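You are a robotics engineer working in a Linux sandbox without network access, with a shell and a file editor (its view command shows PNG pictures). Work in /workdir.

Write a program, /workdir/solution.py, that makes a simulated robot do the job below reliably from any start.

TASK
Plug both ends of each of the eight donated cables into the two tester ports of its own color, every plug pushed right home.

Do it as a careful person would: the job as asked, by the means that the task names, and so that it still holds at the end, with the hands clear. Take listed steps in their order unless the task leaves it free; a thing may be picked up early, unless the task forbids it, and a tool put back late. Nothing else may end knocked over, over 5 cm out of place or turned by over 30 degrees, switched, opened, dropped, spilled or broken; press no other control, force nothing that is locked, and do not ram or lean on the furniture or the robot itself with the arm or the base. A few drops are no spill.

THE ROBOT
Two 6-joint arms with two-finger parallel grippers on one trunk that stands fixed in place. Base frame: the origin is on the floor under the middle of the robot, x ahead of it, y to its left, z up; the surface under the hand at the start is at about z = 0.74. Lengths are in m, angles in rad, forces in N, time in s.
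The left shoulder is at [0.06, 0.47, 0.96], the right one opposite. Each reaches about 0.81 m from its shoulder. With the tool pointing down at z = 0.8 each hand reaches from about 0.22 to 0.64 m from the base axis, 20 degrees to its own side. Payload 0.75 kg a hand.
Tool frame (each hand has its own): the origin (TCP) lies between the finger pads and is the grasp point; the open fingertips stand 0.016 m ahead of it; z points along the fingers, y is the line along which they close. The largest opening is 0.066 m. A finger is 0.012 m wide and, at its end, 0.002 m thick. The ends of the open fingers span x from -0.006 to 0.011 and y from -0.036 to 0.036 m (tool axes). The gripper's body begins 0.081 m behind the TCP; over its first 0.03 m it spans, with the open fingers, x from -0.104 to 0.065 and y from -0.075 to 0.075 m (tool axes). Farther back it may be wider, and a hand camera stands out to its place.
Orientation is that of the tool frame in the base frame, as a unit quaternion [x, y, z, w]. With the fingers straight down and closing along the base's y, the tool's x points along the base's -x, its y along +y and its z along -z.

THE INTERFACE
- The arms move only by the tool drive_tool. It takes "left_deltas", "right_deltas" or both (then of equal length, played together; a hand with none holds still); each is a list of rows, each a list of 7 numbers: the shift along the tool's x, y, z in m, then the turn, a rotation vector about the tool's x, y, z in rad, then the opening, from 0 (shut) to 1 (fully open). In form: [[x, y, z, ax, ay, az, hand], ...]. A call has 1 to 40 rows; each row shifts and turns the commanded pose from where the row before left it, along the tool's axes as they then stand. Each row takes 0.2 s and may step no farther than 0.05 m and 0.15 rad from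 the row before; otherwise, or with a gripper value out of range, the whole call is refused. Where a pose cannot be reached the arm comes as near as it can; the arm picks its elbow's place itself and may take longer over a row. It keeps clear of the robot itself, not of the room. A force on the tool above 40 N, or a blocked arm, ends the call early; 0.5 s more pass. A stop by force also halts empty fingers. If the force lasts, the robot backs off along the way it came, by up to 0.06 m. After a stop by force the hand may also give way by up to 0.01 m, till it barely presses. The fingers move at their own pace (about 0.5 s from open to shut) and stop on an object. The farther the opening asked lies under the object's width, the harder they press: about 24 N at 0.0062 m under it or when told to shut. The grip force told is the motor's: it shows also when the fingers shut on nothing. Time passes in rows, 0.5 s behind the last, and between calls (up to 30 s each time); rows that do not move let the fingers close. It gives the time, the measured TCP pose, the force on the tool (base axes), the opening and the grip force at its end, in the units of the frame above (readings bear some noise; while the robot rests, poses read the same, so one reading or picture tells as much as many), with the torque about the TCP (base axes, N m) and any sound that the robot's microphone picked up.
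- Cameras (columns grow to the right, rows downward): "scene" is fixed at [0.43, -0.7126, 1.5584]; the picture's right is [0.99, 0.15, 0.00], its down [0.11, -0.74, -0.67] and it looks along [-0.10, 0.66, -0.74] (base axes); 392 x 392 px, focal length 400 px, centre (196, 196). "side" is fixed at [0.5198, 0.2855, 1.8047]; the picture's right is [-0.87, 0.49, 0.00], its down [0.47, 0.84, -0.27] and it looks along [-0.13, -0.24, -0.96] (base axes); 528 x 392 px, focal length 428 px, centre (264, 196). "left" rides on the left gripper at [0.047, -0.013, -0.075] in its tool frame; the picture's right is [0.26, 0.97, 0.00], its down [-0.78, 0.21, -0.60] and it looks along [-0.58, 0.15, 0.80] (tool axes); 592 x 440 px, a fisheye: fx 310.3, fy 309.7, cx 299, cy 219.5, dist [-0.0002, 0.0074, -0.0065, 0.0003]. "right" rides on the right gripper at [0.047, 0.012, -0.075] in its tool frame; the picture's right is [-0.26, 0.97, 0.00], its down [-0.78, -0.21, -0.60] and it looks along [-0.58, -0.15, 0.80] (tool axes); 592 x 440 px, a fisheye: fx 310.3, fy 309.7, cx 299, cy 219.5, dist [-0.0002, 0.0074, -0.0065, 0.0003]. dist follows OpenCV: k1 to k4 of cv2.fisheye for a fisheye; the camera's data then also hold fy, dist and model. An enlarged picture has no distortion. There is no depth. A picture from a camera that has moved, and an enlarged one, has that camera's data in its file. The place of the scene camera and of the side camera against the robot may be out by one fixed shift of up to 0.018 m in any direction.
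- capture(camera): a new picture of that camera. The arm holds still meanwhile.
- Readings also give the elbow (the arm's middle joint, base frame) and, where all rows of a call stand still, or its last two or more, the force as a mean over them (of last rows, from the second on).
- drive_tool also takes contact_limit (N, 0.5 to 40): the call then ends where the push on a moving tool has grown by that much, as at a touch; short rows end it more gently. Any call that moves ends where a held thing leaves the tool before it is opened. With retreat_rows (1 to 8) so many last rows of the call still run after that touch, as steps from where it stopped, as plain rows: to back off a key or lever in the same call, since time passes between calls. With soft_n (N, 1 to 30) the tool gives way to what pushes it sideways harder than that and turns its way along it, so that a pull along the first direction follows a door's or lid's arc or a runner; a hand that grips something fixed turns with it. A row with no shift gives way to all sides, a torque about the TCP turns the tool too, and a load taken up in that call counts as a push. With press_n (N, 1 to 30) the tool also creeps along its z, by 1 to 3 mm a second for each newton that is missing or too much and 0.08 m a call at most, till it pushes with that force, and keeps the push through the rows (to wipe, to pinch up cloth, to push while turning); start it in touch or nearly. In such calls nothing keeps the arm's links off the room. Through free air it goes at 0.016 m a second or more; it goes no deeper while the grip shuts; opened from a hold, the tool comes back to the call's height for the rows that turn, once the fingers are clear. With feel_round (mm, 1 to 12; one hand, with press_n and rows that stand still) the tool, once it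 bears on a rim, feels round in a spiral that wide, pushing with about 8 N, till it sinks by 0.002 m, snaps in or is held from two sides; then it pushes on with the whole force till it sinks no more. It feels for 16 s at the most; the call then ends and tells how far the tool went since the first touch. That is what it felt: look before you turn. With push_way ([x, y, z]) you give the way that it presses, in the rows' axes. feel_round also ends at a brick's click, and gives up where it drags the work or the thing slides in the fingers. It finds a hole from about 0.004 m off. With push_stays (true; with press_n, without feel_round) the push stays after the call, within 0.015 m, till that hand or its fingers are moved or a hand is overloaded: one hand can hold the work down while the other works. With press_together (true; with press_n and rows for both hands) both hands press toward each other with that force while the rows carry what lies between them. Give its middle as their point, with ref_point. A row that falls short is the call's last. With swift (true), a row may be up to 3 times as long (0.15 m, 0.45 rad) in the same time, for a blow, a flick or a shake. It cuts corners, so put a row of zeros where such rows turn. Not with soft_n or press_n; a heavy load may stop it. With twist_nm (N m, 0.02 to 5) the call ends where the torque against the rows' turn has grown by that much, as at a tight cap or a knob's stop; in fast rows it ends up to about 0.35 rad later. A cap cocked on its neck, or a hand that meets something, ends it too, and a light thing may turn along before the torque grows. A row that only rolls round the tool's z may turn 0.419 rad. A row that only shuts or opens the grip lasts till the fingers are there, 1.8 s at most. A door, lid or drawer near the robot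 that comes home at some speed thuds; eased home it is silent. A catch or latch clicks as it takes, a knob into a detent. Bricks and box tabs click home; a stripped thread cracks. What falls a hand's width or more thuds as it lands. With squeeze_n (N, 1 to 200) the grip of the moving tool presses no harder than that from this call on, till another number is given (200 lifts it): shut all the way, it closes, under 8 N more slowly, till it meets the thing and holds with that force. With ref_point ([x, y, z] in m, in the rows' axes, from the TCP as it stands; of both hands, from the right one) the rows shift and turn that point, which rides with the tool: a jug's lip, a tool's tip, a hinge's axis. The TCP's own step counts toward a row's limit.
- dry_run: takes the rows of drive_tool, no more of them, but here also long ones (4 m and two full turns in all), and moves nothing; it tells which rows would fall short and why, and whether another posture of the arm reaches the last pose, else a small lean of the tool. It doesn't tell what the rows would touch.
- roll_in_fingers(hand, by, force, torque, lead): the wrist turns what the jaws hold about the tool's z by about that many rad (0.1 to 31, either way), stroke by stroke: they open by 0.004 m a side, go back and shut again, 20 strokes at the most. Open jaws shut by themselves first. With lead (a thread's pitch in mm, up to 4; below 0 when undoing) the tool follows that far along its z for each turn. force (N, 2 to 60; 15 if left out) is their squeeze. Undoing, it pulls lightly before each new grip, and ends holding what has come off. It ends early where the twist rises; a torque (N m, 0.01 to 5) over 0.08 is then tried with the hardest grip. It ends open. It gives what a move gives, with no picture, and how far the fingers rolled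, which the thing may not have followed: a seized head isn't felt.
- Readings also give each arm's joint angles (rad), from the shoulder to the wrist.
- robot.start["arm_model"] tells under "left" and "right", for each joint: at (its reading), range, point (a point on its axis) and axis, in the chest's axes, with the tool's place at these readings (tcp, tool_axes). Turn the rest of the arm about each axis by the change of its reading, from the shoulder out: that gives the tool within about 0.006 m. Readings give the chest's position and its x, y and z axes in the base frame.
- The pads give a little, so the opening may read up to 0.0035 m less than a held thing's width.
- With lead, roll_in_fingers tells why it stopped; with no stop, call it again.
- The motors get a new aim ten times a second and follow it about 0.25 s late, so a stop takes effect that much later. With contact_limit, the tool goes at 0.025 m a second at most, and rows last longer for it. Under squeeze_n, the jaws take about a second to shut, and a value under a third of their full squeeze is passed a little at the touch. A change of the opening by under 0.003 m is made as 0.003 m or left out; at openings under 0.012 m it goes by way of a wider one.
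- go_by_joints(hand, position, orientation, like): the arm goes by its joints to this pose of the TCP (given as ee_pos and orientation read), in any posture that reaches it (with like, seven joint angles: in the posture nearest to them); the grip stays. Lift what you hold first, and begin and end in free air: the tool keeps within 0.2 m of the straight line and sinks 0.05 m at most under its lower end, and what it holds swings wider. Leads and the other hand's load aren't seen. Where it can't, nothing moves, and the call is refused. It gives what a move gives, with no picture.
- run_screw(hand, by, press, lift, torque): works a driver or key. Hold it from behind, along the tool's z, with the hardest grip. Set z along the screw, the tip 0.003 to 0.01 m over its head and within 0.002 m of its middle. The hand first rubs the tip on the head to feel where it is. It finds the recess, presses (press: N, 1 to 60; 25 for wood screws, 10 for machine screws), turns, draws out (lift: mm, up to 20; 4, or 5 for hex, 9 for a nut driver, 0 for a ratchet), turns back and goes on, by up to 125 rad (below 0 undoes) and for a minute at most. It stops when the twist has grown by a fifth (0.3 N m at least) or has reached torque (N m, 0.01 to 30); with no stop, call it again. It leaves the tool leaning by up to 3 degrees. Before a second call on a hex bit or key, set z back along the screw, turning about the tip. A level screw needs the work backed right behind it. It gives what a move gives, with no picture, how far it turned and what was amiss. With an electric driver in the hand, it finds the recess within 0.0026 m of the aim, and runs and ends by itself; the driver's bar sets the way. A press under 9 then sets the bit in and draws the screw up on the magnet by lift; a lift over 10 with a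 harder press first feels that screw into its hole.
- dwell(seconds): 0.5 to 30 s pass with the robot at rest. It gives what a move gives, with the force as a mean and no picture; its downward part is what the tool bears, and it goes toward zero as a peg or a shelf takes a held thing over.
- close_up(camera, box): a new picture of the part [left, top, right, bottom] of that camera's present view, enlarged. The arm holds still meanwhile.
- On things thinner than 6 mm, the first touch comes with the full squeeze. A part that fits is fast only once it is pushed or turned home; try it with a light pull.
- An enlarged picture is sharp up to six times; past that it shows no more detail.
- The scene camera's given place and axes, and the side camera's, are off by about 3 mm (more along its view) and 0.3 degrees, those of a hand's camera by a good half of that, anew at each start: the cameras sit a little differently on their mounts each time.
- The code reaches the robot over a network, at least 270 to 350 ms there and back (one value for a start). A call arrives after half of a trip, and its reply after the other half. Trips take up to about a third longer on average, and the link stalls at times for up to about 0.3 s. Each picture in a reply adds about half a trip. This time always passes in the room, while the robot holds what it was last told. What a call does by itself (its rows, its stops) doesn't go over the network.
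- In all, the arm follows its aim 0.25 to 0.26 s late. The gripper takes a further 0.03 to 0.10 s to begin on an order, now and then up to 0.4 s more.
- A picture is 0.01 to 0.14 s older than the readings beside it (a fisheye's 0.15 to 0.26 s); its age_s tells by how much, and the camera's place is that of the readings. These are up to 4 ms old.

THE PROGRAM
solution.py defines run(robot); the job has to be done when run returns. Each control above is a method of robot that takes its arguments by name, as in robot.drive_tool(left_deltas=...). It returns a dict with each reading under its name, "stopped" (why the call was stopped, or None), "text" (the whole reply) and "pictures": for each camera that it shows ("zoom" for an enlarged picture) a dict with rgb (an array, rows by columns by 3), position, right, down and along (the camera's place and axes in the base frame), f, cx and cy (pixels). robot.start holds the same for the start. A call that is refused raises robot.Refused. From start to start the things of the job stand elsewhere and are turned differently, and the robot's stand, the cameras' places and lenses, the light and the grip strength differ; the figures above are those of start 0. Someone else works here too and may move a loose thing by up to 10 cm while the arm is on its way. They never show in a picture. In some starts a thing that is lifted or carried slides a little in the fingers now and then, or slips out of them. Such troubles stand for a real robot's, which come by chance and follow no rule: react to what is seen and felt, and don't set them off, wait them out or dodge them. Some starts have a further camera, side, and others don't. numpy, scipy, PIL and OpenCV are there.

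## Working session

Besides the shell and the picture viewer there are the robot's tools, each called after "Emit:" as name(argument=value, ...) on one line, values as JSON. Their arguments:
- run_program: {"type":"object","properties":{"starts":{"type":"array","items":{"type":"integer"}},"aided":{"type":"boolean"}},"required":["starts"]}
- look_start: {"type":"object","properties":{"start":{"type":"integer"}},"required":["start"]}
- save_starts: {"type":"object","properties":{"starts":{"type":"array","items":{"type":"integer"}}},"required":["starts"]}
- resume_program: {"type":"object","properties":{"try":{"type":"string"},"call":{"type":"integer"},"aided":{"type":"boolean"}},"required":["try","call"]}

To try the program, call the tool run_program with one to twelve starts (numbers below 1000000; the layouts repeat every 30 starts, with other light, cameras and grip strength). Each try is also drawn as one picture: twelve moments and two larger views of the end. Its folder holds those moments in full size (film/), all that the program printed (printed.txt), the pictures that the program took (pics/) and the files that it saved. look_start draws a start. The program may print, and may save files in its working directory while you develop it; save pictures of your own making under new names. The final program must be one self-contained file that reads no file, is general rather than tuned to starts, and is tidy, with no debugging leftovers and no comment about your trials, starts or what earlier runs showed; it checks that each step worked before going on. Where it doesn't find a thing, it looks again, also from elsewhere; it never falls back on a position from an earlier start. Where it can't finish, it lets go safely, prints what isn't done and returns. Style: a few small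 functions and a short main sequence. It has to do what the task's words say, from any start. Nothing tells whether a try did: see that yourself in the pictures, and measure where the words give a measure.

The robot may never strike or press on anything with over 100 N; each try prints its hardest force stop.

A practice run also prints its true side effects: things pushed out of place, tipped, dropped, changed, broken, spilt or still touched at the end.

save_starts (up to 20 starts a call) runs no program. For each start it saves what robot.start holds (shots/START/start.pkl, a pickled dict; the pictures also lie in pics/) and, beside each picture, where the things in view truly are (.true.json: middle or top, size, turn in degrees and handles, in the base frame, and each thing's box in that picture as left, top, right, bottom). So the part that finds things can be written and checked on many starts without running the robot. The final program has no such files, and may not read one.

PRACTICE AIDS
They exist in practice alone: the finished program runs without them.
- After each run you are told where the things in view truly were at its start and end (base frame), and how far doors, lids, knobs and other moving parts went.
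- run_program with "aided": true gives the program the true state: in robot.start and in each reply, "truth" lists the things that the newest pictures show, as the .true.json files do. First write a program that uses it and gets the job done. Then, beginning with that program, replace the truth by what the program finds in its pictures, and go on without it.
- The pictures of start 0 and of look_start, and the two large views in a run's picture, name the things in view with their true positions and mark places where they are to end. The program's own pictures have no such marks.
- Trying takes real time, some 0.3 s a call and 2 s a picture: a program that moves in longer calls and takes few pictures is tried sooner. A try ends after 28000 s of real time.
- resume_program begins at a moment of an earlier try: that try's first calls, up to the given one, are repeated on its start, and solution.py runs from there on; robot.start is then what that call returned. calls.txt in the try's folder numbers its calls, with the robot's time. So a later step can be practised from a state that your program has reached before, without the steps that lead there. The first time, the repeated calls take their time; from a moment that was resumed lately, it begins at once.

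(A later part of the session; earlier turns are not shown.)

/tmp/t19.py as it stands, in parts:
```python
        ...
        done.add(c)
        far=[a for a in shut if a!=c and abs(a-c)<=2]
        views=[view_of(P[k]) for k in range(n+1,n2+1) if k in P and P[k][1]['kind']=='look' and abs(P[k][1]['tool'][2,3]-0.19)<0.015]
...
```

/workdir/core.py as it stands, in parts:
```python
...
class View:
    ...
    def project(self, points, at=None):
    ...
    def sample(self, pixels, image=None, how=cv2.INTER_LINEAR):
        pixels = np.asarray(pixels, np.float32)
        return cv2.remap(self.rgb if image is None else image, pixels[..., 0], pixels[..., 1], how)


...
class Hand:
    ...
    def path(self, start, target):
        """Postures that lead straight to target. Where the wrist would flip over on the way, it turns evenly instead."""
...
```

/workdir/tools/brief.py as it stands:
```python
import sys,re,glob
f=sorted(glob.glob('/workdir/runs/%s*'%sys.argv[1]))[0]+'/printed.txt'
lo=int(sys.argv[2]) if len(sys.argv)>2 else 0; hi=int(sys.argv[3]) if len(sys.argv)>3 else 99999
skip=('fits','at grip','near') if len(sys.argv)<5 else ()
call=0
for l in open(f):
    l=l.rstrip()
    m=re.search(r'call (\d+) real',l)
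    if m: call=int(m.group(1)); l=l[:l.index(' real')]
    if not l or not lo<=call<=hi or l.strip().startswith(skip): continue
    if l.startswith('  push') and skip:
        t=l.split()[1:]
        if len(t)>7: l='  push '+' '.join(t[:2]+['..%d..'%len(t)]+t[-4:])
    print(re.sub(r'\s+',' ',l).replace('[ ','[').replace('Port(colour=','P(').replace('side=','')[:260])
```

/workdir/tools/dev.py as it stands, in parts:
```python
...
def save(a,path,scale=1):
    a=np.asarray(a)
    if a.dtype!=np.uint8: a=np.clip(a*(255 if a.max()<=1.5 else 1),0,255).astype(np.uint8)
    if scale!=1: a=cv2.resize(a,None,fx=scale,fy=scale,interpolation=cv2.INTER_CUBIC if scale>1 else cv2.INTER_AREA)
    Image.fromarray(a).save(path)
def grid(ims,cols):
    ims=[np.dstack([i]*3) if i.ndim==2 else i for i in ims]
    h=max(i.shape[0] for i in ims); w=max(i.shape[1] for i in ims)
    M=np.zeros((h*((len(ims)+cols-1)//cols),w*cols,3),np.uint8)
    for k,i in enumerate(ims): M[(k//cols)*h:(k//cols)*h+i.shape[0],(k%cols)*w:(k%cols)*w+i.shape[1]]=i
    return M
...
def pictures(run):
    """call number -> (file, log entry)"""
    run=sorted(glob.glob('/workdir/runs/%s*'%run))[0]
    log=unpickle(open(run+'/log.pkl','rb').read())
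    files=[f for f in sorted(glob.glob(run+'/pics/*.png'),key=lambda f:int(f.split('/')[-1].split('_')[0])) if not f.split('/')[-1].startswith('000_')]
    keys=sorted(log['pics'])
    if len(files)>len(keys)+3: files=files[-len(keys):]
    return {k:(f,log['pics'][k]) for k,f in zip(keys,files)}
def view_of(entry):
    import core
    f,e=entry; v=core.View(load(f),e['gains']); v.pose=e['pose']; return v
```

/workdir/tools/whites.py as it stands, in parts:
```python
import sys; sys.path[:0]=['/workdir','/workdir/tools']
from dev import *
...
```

```bash
cd /workdir && python3 tools/brief.py 032_start96 560 1200 | cut -c1-220 | head -150
```

```text
green t=911 call 574
 survey 2 gre(-52 -64 0) gre(-46 -109 0) ora(-200 75 7) ora(-181 34 15) whi(-113 -124 -15)
 clear orange
 inspect large jack [-185.5 33.7 7.4 0. -0. 12.3] share 0.93
 to [-215. 30. 0.] right tilt 14 skew 0
 width 13.4 of 14.7 along -2.0 gaps [12. 12.]
green t=942 call 590
 survey 2 gre(-52 -64 0) gre(-45 -109 0) ora(-210 28 0) ora(-200 74 7) whi(-111 -124 -15)
 inspect video [-54.9 -63.2 5.9 -0. -0. 0.8] share 0.96
 insert P(3, 1) right effort 37 tilt 45 roll 0
 width 19.7 of 21.0 along -2.0 gaps [12. 12.]
 measure [0.7 0.4 0.3 0. -0.3 -0. ] share 0.55
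 measure [-0. -0.2 0.1 -0. -0.5 0. ] share 0.53
 push 0.9,1.4,-0.2@0/4 1.0,1.5,-0.2@0/11 ..16.. 5.8,1.1,-0.1@17/24 5.9,1.2,-0.2@19/23 9.1,1.0,0.1@21/18 SNAP
green t=1010 call 631
 survey 2 gre(-37 -112 -45) ora(-210 28 0) ora(-200 75 7) whi(-120 -148 -45) whi(-96 -80 -45)
 missed by 13 636
 inspect video [-42.5 -108.6 5.9 -0. -0. -37.2] share 0.89
 insert P(3, -1) right effort 31 tilt 45 roll 0
 width 19.7 of 21.0 along -2.0 gaps [12. 12.]
 measure [0.4 0.3 0.1 -0. -0.4 0. ] share 0.43
 measure [-0.1 0. -0.4 0. -0.3 -0. ] share 0.55
 push -0.2,0.6,-0.5@0/9 0.9,1.8,0.0@0/11 ..13.. 5.4,1.1,0.1@10/19 5.7,1.3,0.1@11/17 9.0,0.8,0.1@13/17 SNAP
green t=1072 call 670
 port 1 [0.6 0.2 -0.5 0. -1.4 -0.2] share 0.33
 port -1 [0.1 -0.2 0. -0. -0.1 0.4] share 0.33
white t=1075 call 673
 survey 3 ora(-211 28 0) whi(-123 -127 -52) whi(-53 -1 -7)
 inspect USB-C [-123.4 -125.1 5.1 0. -0. -51.1] share 0.94
 insert P(5, -1) right effort 26 tilt 20 roll 0
 width 12.8 of 14.0 along -2.0 gaps [12. 12.]
 measure [-0. 0.3 0.1 -0. -0.3 0. ] share 0.36
 measure [-0.2 -0.1 -0.3 -0. -0.3 -0. ] share 0.36
 push -1.3,0.7,-0.8@0/8 -1.3,0.7,-0.8@0/9 ..10.. 1.9,0.7,-1.0@6/16 2.5,0.6,-0.7@8/17 4.9,0.9,-0.7@9/14 SNAP
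white t=1148 call 720
 survey 3 ora(-211 28 0) whi(-37 -2 22)
 inspect USB-C [-42. -2.7 7.9 -0.1 13.3 17.3] share 0.88
 to [-135. -110. 0.] right tilt 40 skew 0
 width 12.8 of 14.0 along -2.0 gaps [12. 12.]
white t=1186 call 737
 survey 2 ora(-209 29 0) whi(-91 -96 -67)
 inspect USB-C [-94. -93.5 9.7 -48.1 -4.6 -69.5] share 0.84
 inspect USB-C [-94.2 -93.4 9.9 131.4 -4.4 -69.4] share 0.87
 SETBACK the plug is out of reach
white t=1199 call 747
 port 1 [-1.7 -0. 0.2 0. 0.8 0. ] share 0.00
 port -1 [-0.5 1.2 -0.9 -0. -3. -3. ] share 0.32
 survey 2 ora(-210 29 0) whi(-92 -95 -67)
 inspect USB-C [-94.2 -93.6 9.5 -48. -4.7 -69.5] share 0.83
 inspect USB-C [-94.3 -93.4 9.7 131.7 -4.3 -69.4] share 0.87
 SETBACK the plug is out of reach
white t=1218 call 760
 port 1 [-1.5 0. -0. 0. -0. -0.1] share 0.00
 port -1 [-0.3 1.2 -0.9 -0. -3.1 -2.9] share 0.32
 survey 2 ora(-209 29 0) whi(-92 -95 -67)
 inspect USB-C [-94.2 -93.4 9.5 -48.1 -4.5 -69.5] share 0.83
 inspect USB-C [-94.3 -93.6 9.4 -47.9 -4.7 -69.4] share 0.86
 SETBACK the plug is out of reach
white t=1237 call 773
 port 1 [-1.3 0. -0. 0. -0.1 -0. ] share 0.00
 port -1 [-0.2 1. -0.8 -0. -3.1 -2.6] share 0.32
 survey 2 ora(-209 29 0) whi(-92 -95 -67)
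 inspect USB-C [-94.4 -93.4 9.5 -48. -4.5 -69.5] share 0.84
 inspect USB-C [-94.3 -93.3 10.1 131.6 -4.2 -69.5] share 0.86
 SETBACK the plug is out of reach
orange t=1256 call 786
 survey 2 ora(-211 28 0) ora(-201 74 7) whi(-92 -96 -67)
 inspect large jack [-212.8 29.4 7.4 -0. -0. 0.7] share 0.93
 insert P(4, -1) right effort 28 tilt 20 roll 0
 width 13.3 of 14.7 along -2.0 gaps [12. 12.]
 measure [0.4 -0.2 0.1 -0. 0.2 -0. ] share 0.30
 measure [0.3 0.2 0.1 -0. 0.8 -0. ] share 0.33
 push 0.9,-0.4,-0.6@0/7 3.1,0.3,0.3@0/8 ..24.. 25.6,1.1,0.8@8/18 26.0,1.4,0.8@10/21 30.7,1.1,1.5@12/16 SNAP
orange t=1335 call 836
 survey 2 ora(-192 68 97) whi(-92 -97 -67)
 missed by 9 841
 inspect large jack [-193.5 67. 7.4 -0. -0. 96.8] share 0.93
 insert P(4, 1) right effort 29 tilt 29 roll 0
 width 13.3 of 14.7 along -2.0 gaps [12. 12.]
 measure [1.3 0.1 0.4 -0. -0.1 -0. ] share 0.38
 even path [0.96 0.61 1.69 0.68 0.56 -1.29] [1.22 0.52 1.88 -0.82 0.74 1.82]
 measure [0.6 0.4 -0.2 -0. 0.4 -0. ] share 0.31
 push -0.1,0.7,-0.4@0/9 0.2,1.3,-0.5@0/11 ..32.. 28.4,1.3,0.5@21/30 31.4,1.4,0.3@22/31 32.2,1.5,0.2@20/31 no
orange t=1433 call 895
 port 1 [-9.3 0.3 0.2 -0. -0.5 -0.4] share 0.30
 port -1 [0.5 0.1 0.2 -0. -0.5 0.2] share 0.28
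 askew [-8.5 0.3 -0.9 -0.2 0.5 -0.6] [21.5 -0.2 -1.3] share 0.27
 press width 5.1 tilt 45 [2.5 0.6 0.3 -0.2 0.6 -0.2]
 push 19.9,1.4,-3.6@0/7 19.9,1.4,-3.4@2/7 ..19.. 23.0,0.7,-2.3@29/28 23.4,0.9,-2.0@31/27 23.6,1.3,-2.1@33/31 no
 shove [27.6 1.1 -1.9] [-30. -10. -2.] no None
orange t=1491 call 930
 port 1 [-0.7 0.5 0.4 -0. -0.2 -0.9] share 0.30
 port -1 [0.6 0.1 0.1 0. -0.6 -0.8] share 0.28
 askew [-0.9 0.4 0.5 0. 1. -0.8] [29.1 -0.1 -0.3] share 0.27
 press width 5.1 tilt 45 [2.2 0.5 -0. 0.3 0.4 -0. ]
 push 27.5,0.9,-1.2@0/7 27.5,1.3,-1.2@2/6 ..18.. 28.8,1.2,-1.2@29/29 28.8,1.1,-1.2@31/28 28.8,1.4,-1.1@33/30 no
 shove [29.1 1.7 -0.3] [-33. -11. -1.] no None
orange t=1547 call 963
 port 1 [0.5 0.1 0.3 -0. -0.3 -0.2] share 0.29
 port -1 [0.5 0.1 0.2 -0. -0.6 0.1] share 0.28
red t=1549 call 966
 port 1 [0.4 0.1 -0.3 -0. -0.7 -0. ] share 0.32
 port -1 [0.3 0.1 -0.9 -0. -2.8 -0.1] share 0.28
blue t=1556 call 970
 port 1 [0.4 -0.1 -0.2 -0. -0.6 -0.8] share 0.33
 port -1 [-0.4 0. -0.4 -0. -1.2 0.4] share 0.31
yellow t=1559 call 973
 port 1 [-0.4 0.4 0.1 -0. -1. -0.5] share 0.26
 port -1 [-0.1 0.7 0. -0. -1. -1.4] share 0.27
pink t=1562 call 976
 port 1 [0.5 0.2 -0.3 0. -0.9 -0.2] share 0.30
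 port -1 [-0.2 0.2 -0.4 -0. -2.5 -0.1] share 0.28
purple t=1569 call 980
 port 1 [0.8 0. -0. -0. -0.9 -1.1] share 0.28
 port -1 [0.3 0.1 -0.4 -0. -2.5 0.1] share 0.28
green t=1572 call 983
 port 1 [-0.2 -1.1 -0.4 -0. -0.9 4.2] share 0.39
 port -1 [-0.3 -1.2 -0.4 -0. -1. 4.4] share 0.34
white t=1577 call 986
 port 1 [-1. 0. -0. 0. -0. -0.1] share 0.00
 port -1 [0. 1.3 -0.9 -0. -3.6 -3.7] share 0.32
 survey 2 whi(-91 -96 -67)
 inspect USB-C [-94.4 -93. 10.1 130.9 -5.5 -69.6] share 0.75
 SETBACK the plug is out of reach
white t=1592 call 996
 port 1 [-1.3 0. -0. 0. -0. -0.1] share 0.00
 port -1 [-0.2 1.5 -1. -0. -3.5 -3.9] share 0.32
 survey 2 whi(-91 -96 -67)
 inspect USB-C [-94.2 -93. 10.1 130.8 -5.6 -69.5] share 0.74
 SETBACK the plug is out of reach
white t=1608 call 1006
 port 1 [-1.4 0. -0. 0. -0. -0. ] share 0.00
 port -1 [-0.2 1.3 -0.9 -0. -3.5 -3.6] share 0.32
 survey 2 whi(-92 -96 -67)
 inspect USB-C [-94.3 -93. 10. 130.7 -5.5 -69.5] share 0.76
 inspect USB-C [-94.3 -93.3 10.1 -48.9 -5.6 -69.5] share 0.73
 SETBACK the plug is out of reach
white t=1627 call 1019
 port 1 [-1.3 0. -0. 0. -0. -0.1] share 0.00
 port -1 [-0.1 1.4 -1. -0. -3.5 -3.8] share 0.32
 survey 2 whi(-91 -96 -67)
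 inspect USB-C [-94.4 -93. 10.2 130.8 -5.5 -69.5] share 0.75
 inspect USB-C [-94.2 -93.4 9.8 -48.7 -5.5 -69.4] share 0.75
 SETBACK the plug is out of reach
orange t=1646 call 1032
 port 1 [0.3 0.1 0.3 -0. -0.1 -0.1] share 0.29
 port -1 [0.3 0.2 0.2 -0. -0.4 0. ] share 0.28
red t=1651 call 1035
 port 1 [0.4 0.1 -0.3 0. -0.6 0.4] share 0.32
 port -1 [0.4 -0. -0.8 -0. -2.8 -0.2] share 0.29
```

```bash
cd /workdir && python3 tools/maps.py 032_start96 0-1400 -300 300 4 0.7 && cp v/a.png v/m96.png && python3 tools/maps.py 032_start69 500-1400 -300 300 4 0.7 && cp v/a.png v/m69.png
```

```text
43
23
```

View /workdir/v/m96.png

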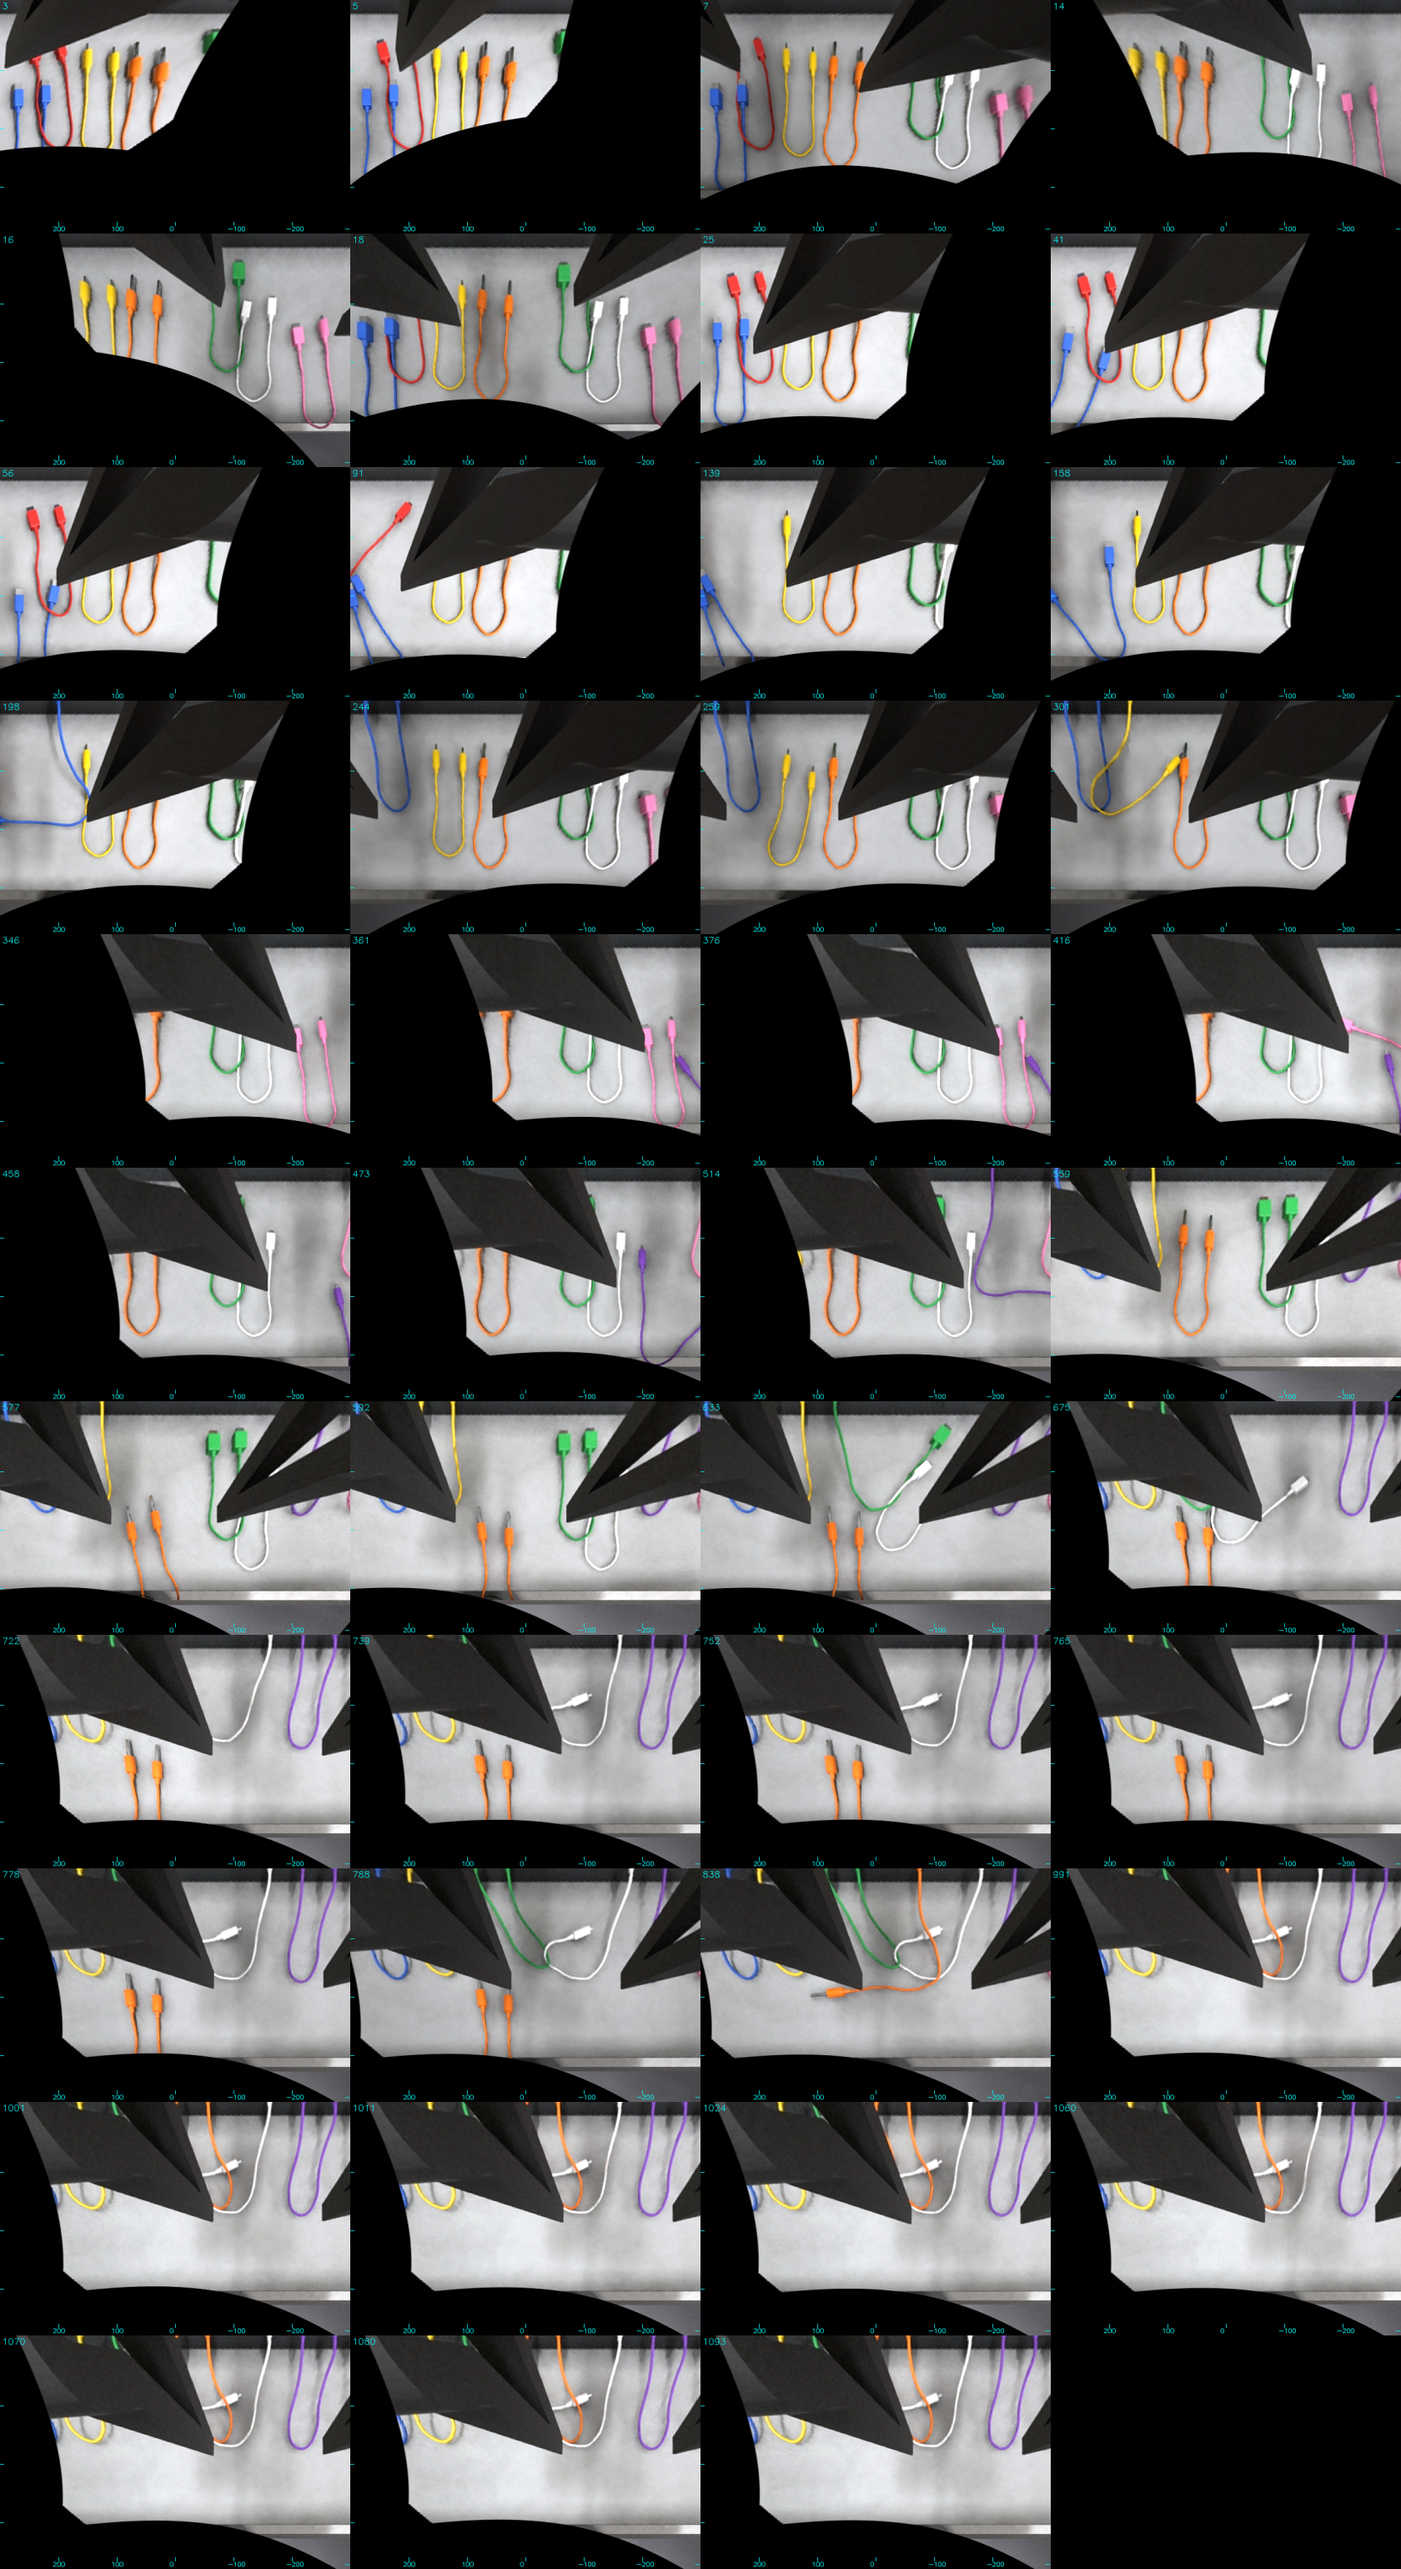

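```bash
cd /workdir && python3 /tmp/t19.py 2>&1 | head -30; python3 tools/sum.py 030; python3 tools/sum.py 031; cat tools/dev.py
```

```text
1134 031_start46 765 orange green 1 [187, 1134]
1112 032_start38 497 purple pink 1 [1034, 1033, 1112, 1033]
1028 030_start42 230 yellow blue 1 [974, 1028]
924 030_start35 257 yellow blue 1 [884, 924]
885 031_start47 420 purple pink 1 [831, 885]
875 030_start56 724 white orange 1 [875, 863]
863 031_start74 691 white green 2 [0, 863]
855 032_start69 702 white green 2 [0, 855]
822 031_start55 141 blue red 1 [822, 788]
817 032_start59 134 blue red 1 [733, 817]
773 031_start87 142 yellow red 2 [149, 773]
746 031_start81 414 purple pink 1 [733, 746]
734 030_start52 647 white orange 1 [463, 734]
708 032_start96 673 white green 2 [70, 386, 708]
682 032_start61 136 blue red 1 [682, 676]
671 030_start56 724 white green 2 [0, 671]
638 032_start58 500 purple pink 1 [638, 586]
617 031_start66 161 blue red 1 [617, 560]
579 030_start51 809 pink purple 1 [579, 551]
561 032_start70 128 blue red 1 [510, 561]
532 030_start42 230 yellow red 2 [31, 532]
505 031_start48 817 orange yellow 2 [499, 505]
492 032_start71 236 yellow blue 1 [492, 430]
475 031_start53 121 blue red 1 [475, 418]
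472 031_start66 814 white green 2 [100, 472]
430 031_start47 128 blue red 1 [430, 360]
417 032_start96 137 blue red 1 [417, 409]
406 032_start60 134 blue red 1 [406, 376]
401 031_start46 222 yellow blue 1 [401, 349]
323 031_start53 741 white purple 1 [323, 216]
start35 real 2500 ['cpu 66'] {'clear': 5, 'moves': 11, 'insert': 18, 'snap': 16, 'spread': 3, 'press': 2} OK
      
start36 real 5447 ['cpu 234'] {'clear': 16, 'moves': 94, 'insert': 15, 'snap': 14, 'spread': 6} NOT DONE orange-r white-r
      red@92:the fingers met something; yel@332:mirage; ora@502:the fingers missed the plug x3; ora@710:the plug can't be found; whi@740:the plug doesn't show in the finge; whi@851:the fingers missed the plug; whi@900:the plug is out of reach; whi@910:the fingers missed the plug x5; whi@2064:the arm fell short x2; whi@2093:the fingers missed the plug
start37 real 2330 ['cpu 66'] {'clear': 8, 'moves': 12, 'insert': 16, 'snap': 15, 'spread': 4, 'press': 2} OK
      
start39 real 3094 ['cpu 98'] {'clear': 9, 'moves': 22, 'insert': 20, 'snap': 16, 'spread': 6} OK
      ora@456:the fingers missed the plug; whi@711:the fingers missed the plug; whi@725:the arm fell short x3; pur@764:the fingers missed the plug; whi@1052:the plug has swung in the fingers x2; whi@1122:the fingers missed the plug x2
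start42 real 2883 ['cpu 91'] {'clear': 7, 'moves': 17, 'insert': 17, 'snap': 15, 'spread': 7, 'press': 4} OK
      whi@926:the plug doesn't show in the finge
start44 real 2797 ['cpu 93'] {'clear': 9, 'moves': 14, 'insert': 14, 'snap': 13, 'spread': 4, 'press': 1} NOT DONE white-l white-r
      whi@709:the plug can't be found x12
start49 real 2252 ['cpu 66'] {'clear': 8, 'moves': 13, 'insert': 16, 'snap': 16, 'spread': 3, 'press': 1} OK
      red@77:the fingers met something
start51 real 3826 ['cpu 84'] {'clear': 6, 'moves': 11, 'insert': 14, 'snap': 14, 'spread': 4} NOT DONE white-l white-r
      whi@607:the plug can't be found x12
start52 real 2767 ['cpu 79'] {'clear': 7, 'moves': 17, 'insert': 17, 'snap': 15, 'spread': 7, 'press': 2} OK
      ora@570:stopped in row 16 (right hand): th; whi@725:the plug doesn't show in the finge
start54 real 2938 ['cpu 107'] {'clear': 10, 'moves': 16, 'insert': 16, 'snap': 14, 'spread': 5, 'press': 2} NOT DONE red-r
      red@106:the fingers met something; red@139:the plug can't be found x3; gre@419:mirage; red@1136:the plug can't be found x8
start56 real 2643 ['cpu 89'] {'clear': 5, 'moves': 10, 'insert': 15, 'snap': 14, 'spread': 4, 'press': 5} NOT DONE white-l white-r
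      whi@739:the plug is out of reach x12
start57 real 3842 ['cpu 169'] {'clear': 15, 'moves': 29, 'insert': 21, 'snap': 16, 'spread': 7, 'press': 1} NOT DONE pink-l
      yel@283:the fingers met something; whi@826:the plug can't be found x4; pin@1114:the plug is out of reach x3; pin@1141:mirage x3; pin@1171:stopped in row 15 (right hand): th; whi@1250:the fingers don't hold the plug by; whi@1269:the fingers missed the plug; pin@1333:mirage x6; pin@1396:the plug can't be found x2; pin@1423:stopped in row 11 (right hand): th; pin@1500:mirage x5; pin@1541:the fingers missed the plug x2; pin@1635:the plug is out of reach x3
Counter({"the plug can't be found": 42, 'the plug is out of reach': 19, 'the fingers missed the plug': 18, 'mirage': 16, 'the arm fell short': 5, 'the fingers met something': 4, "the plug doesn't show in the f": 3, 'the plug has swung in the fing': 2, 'stopped in row 16 (right hand)': 1, 'stopped in row 15 (right hand)': 1, "the fingers don't hold the plu": 1, 'stopped in row 11 (right hand)': 1})
start46 real 2187 ['cpu 65'] {'clear': 5, 'moves': 8, 'insert': 16, 'snap': 16, 'spread': 2} OK
      
start47 real 2245 ['cpu 64'] {'clear': 4, 'moves': 5, 'insert': 16, 'snap': 16, 'press': 3, 'spread': 1} OK
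      
start48 real 2657 ['cpu 75'] {'clear': 6, 'moves': 10, 'wait': 1, 'insert': 16, 'snap': 16, 'press': 3} OK
      ora@893:the arm fell short
start50 real 2144 ['cpu 60'] {'clear': 6, 'moves': 6, 'insert': 16, 'snap': 16, 'press': 1} OK
      
start53 real 2469 ['cpu 73'] {'clear': 5, 'moves': 8, 'insert': 17, 'snap': 16, 'spread': 1, 'press': 5} OK
      pin@411:the arm fell short
start55 real 2194 ['cpu 65'] {'clear': 6, 'moves': 8, 'insert': 16, 'snap': 15, 'spread': 1, 'press': 1} OK
      
start66 real 2995 ['cpu 99'] {'clear': 7, 'moves': 13, 'insert': 18, 'snap': 15, 'spread': 1, 'press': 3} NOT DONE white-l
      red@22:stopped in row 5 (left hand): the ; whi@1089:the fingers don't hold the plug by; whi@1110:the fingers missed the plug; whi@1131:the plug is out of reach x6
start74 real 2679 ['cpu 87'] {'clear': 7, 'moves': 13, 'insert': 20, 'snap': 16, 'wait': 1, 'spread': 4} OK
      gre@556:the arm fell short; whi@691:the arm fell short; whi@731:the plug has swung in the fingers x2; whi@776:the plug doesn't show in the finge x2
start81 real 2064 ['cpu 55'] {'clear': 4, 'moves': 5, 'insert': 16, 'snap': 16, 'spread': 1, 'press': 1} OK
      
start84 real 2156 ['cpu 70'] {'clear': 8, 'moves': 10, 'insert': 16, 'snap': 16, 'spread': 3, 'wait': 1} OK
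      yel@320:mirage
start86 real 2300 ['cpu 69'] {'clear': 4, 'moves': 6, 'insert': 18, 'snap': 14, 'spread': 1, 'press': 2, 'wait': 1} OK
      whi@491:the plug doesn't show in the finge; whi@511:the plug has swung in the fingers
start87 real 2317 ['cpu 73'] {'clear': 8, 'moves': 10, 'insert': 16, 'snap': 16, 'wait': 1, 'spread': 1, 'press': 1} OK
      
Counter({'the plug is out of reach': 6, 'the arm fell short': 4, 'the plug has swung in the fing': 3, "the plug doesn't show in the f": 3, 'stopped in row 5 (left hand): ': 1, "the fingers don't hold the plu": 1, 'the fingers missed the plug': 1, 'mirage': 1})
import json, numpy as np, cv2, glob, pickle
from PIL import Image
np.set_printoptions(precision=4,suppress=True,linewidth=170)
def load(path):
    path=path.replace('.png','')
    d=json.load(open(path+'.json')); d={k:(np.array(v) if isinstance(v,list) else v) for k,v in d.items()}
    d['rgb']=np.array(Image.open(path+'.png').convert('RGB')); return d
def save(a,path,scale=1):
    a=np.asarray(a)
    if a.dtype!=np.uint8: a=np.clip(a*(255 if a.max()<=1.5 else 1),0,255).astype(np.uint8)
    if scale!=1: a=cv2.resize(a,None,fx=scale,fy=scale,interpolation=cv2.INTER_CUBIC if scale>1 else cv2.INTER_AREA)
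    Image.fromarray(a).save(path)
def grid(ims,cols):
    ims=[np.dstack([i]*3) if i.ndim==2 else i for i in ims]
    h=max(i.shape[0] for i in ims); w=max(i.shape[1] for i in ims)
    M=np.zeros((h*((len(ims)+cols-1)//cols),w*cols,3),np.uint8)
    for k,i in enumerate(ims): M[(k//cols)*h:(k//cols)*h+i.shape[0],(k%cols)*w:(k%cols)*w+i.shape[1]]=i
    return M
class _U(pickle.Unpickler):
    def find_class(self, module, name):
        return super().find_class('core' if module.startswith('core') else module, name)
def unpickle(data):
    import io; return _U(io.BytesIO(data)).load()
def folder(run): return sorted(glob.glob('/workdir/runs/%s*'%run))[0]
def log_of(run): return unpickle(open(folder(run)+'/log.pkl','rb').read())
def pictures(run):
    """call number -> (file, log entry)"""
    run=sorted(glob.glob('/workdir/runs/%s*'%run))[0]
    log=unpickle(open(run+'/log.pkl','rb').read())
    files=[f for f in sorted(glob.glob(run+'/pics/*.png'),key=lambda f:int(f.split('/')[-1].split('_')[0])) if not f.split('/')[-1].startswith('000_')]
    keys=sorted(log['pics'])
    if len(files)>len(keys)+3: files=files[-len(keys):]
    return {k:(f,log['pics'][k]) for k,f in zip(keys,files)}
def view_of(entry):
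    import core
    f,e=entry; v=core.View(load(f),e['gains']); v.pose=e['pose']; return v
```

```bash
cd /workdir && cat > /tmp/t20.py <<'EOF'
import sys; sys.path[:0]=['/workdir','/workdir/tools']
from dev import *
from core import *
cases=[('031_start74',691),('032_start69',702),('031_start87',142),('032_start96',673),('030_start56',724),('030_start42',230),('031_start48',817),('031_start66',814)]
ims=[]
for name,n in cases:
    P=pictures(name)
    ks=[k for k in range(n+1,n+8) if k in P and P[k][1]['kind']=='look' and abs(P[k][1]['tool'][2,3]-0.19)<0.015][:2]
    for k in ks:
        v=view_of(P[k]); yc=P[k][1]['tool'][1,3]
        x,y=np.meshgrid(np.arange(20,-320,-1.)/1000,yc+np.arange(260,-200,-1.)/1000,indexing='ij')
        im=v.sample(v.project(np.dstack([x,y,0*x+0.004]))); im=(np.clip(im/np.percentile(im,99.5),0,1)*255).astype(np.uint8)
        cv2.putText(im,name[4:]+' %d'%k,(3,15),0,0.5,(0,255,255),1); ims.append(im)
save(grid(ims,4),'v/a.png',0.85)
EOF
python3 /tmp/t20.py
```

```text
(no output)
```

View /workdir/v/a.png

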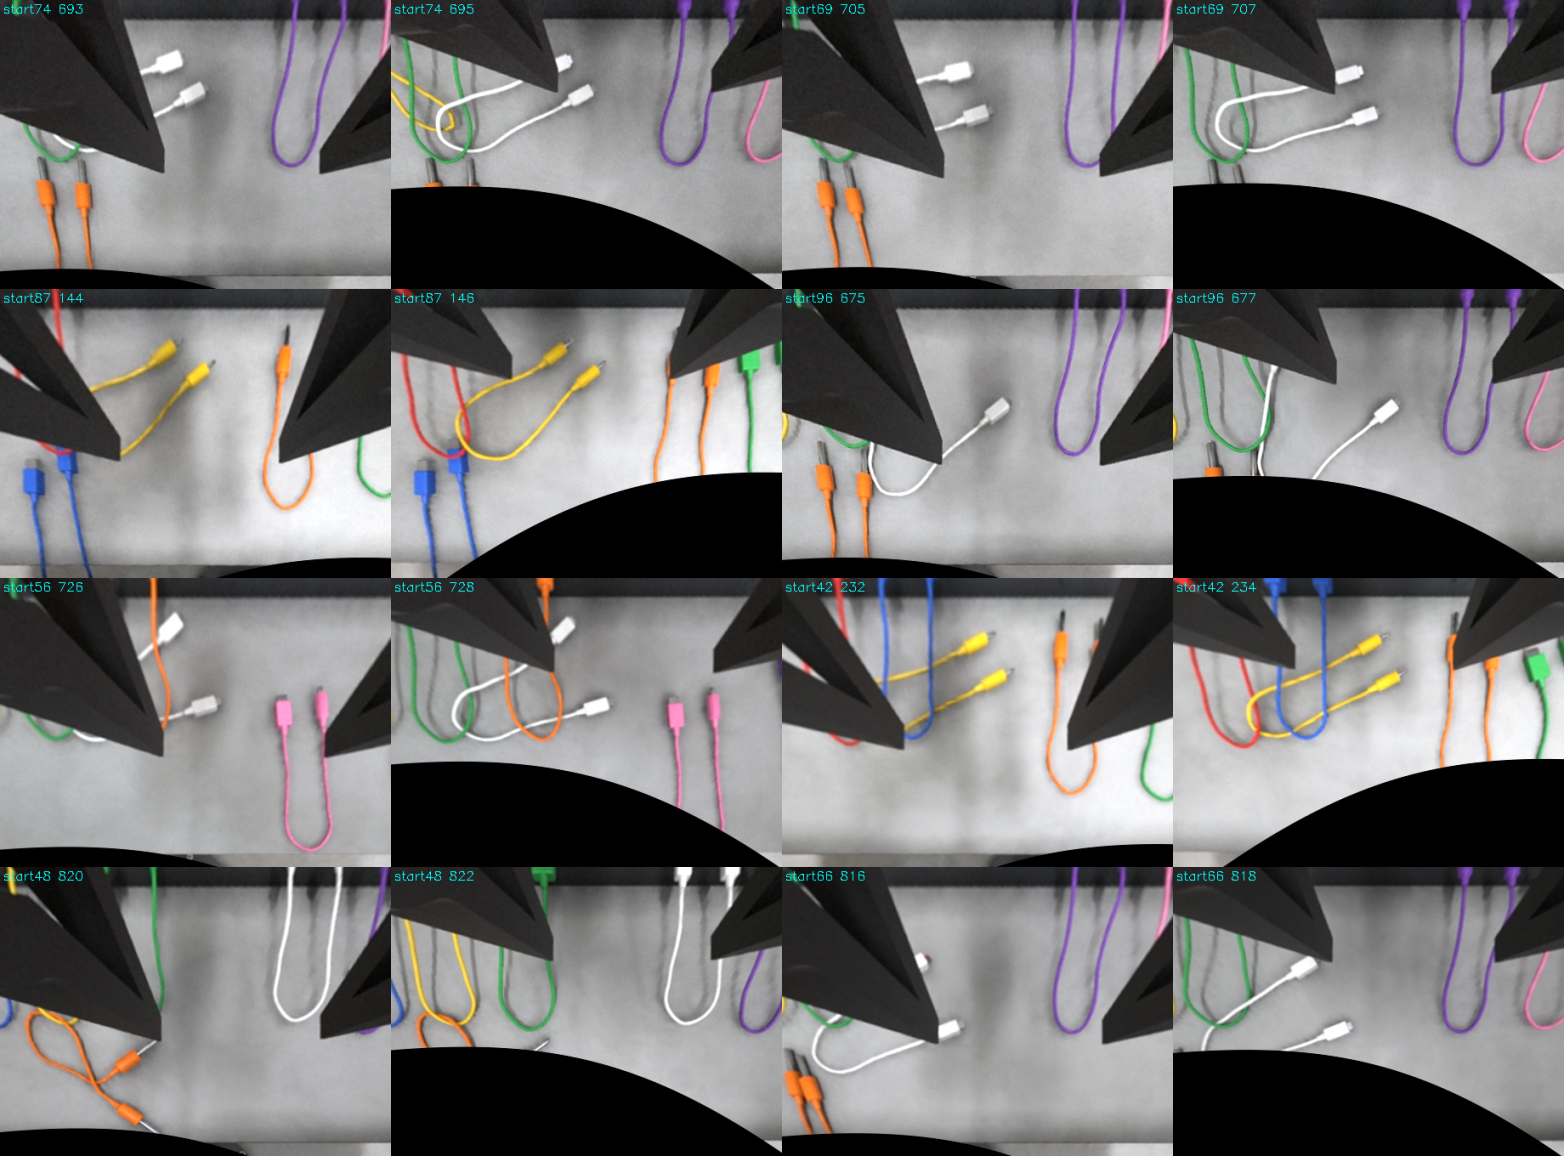

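```bash
cd /workdir && cp -r src src_v6 && cat /tmp/sub.py && sed -i 's/abs(a-c)<=2/abs(a-c)>=2/; s/o\[0\]>60/o[0]>120/' /tmp/t19.py && python3 /tmp/t19.py 2>&1 | tail -50
```

```text
def sub(path, old, new, count=1):
    s=open(path).read()
    assert s.count(old)>=1, (path, old)
    assert count!=1 or s.count(old)==1, (path, old, s.count(old))
    open(path,'w').write(s.replace(old,new))
863 031_start74 691 white green 2 [0, 863]
855 032_start69 702 white green 2 [0, 855]
773 031_start87 142 yellow red 2 [149, 773]
708 032_start96 673 white green 2 [70, 386, 708]
671 030_start56 724 white green 2 [0, 671]
532 030_start42 230 yellow red 2 [31, 532]
505 031_start48 817 orange yellow 2 [499, 505]
472 031_start66 814 white green 2 [100, 472]
280 031_start86 686 green white 2 [166, 280]
268 030_start39 616 white green 2 [78, 268]
240 030_start52 647 white green 2 [106, 240]
187 031_start48 817 orange blue 3 [187, 186]
152 030_start36 726 white yellow 3 [152, 124]
134 030_start36 726 white green 2 [134, 101]
749
[[ -9.    1.7 738.9  -1.1]
 [ -6.4   2.4 739.7  -0.6]
 [  0.5   5.  741.3   0. ]
 [  5.5   6.9 743.4   0.7]
 [  7.    7.3 745.3   1.1]]
```

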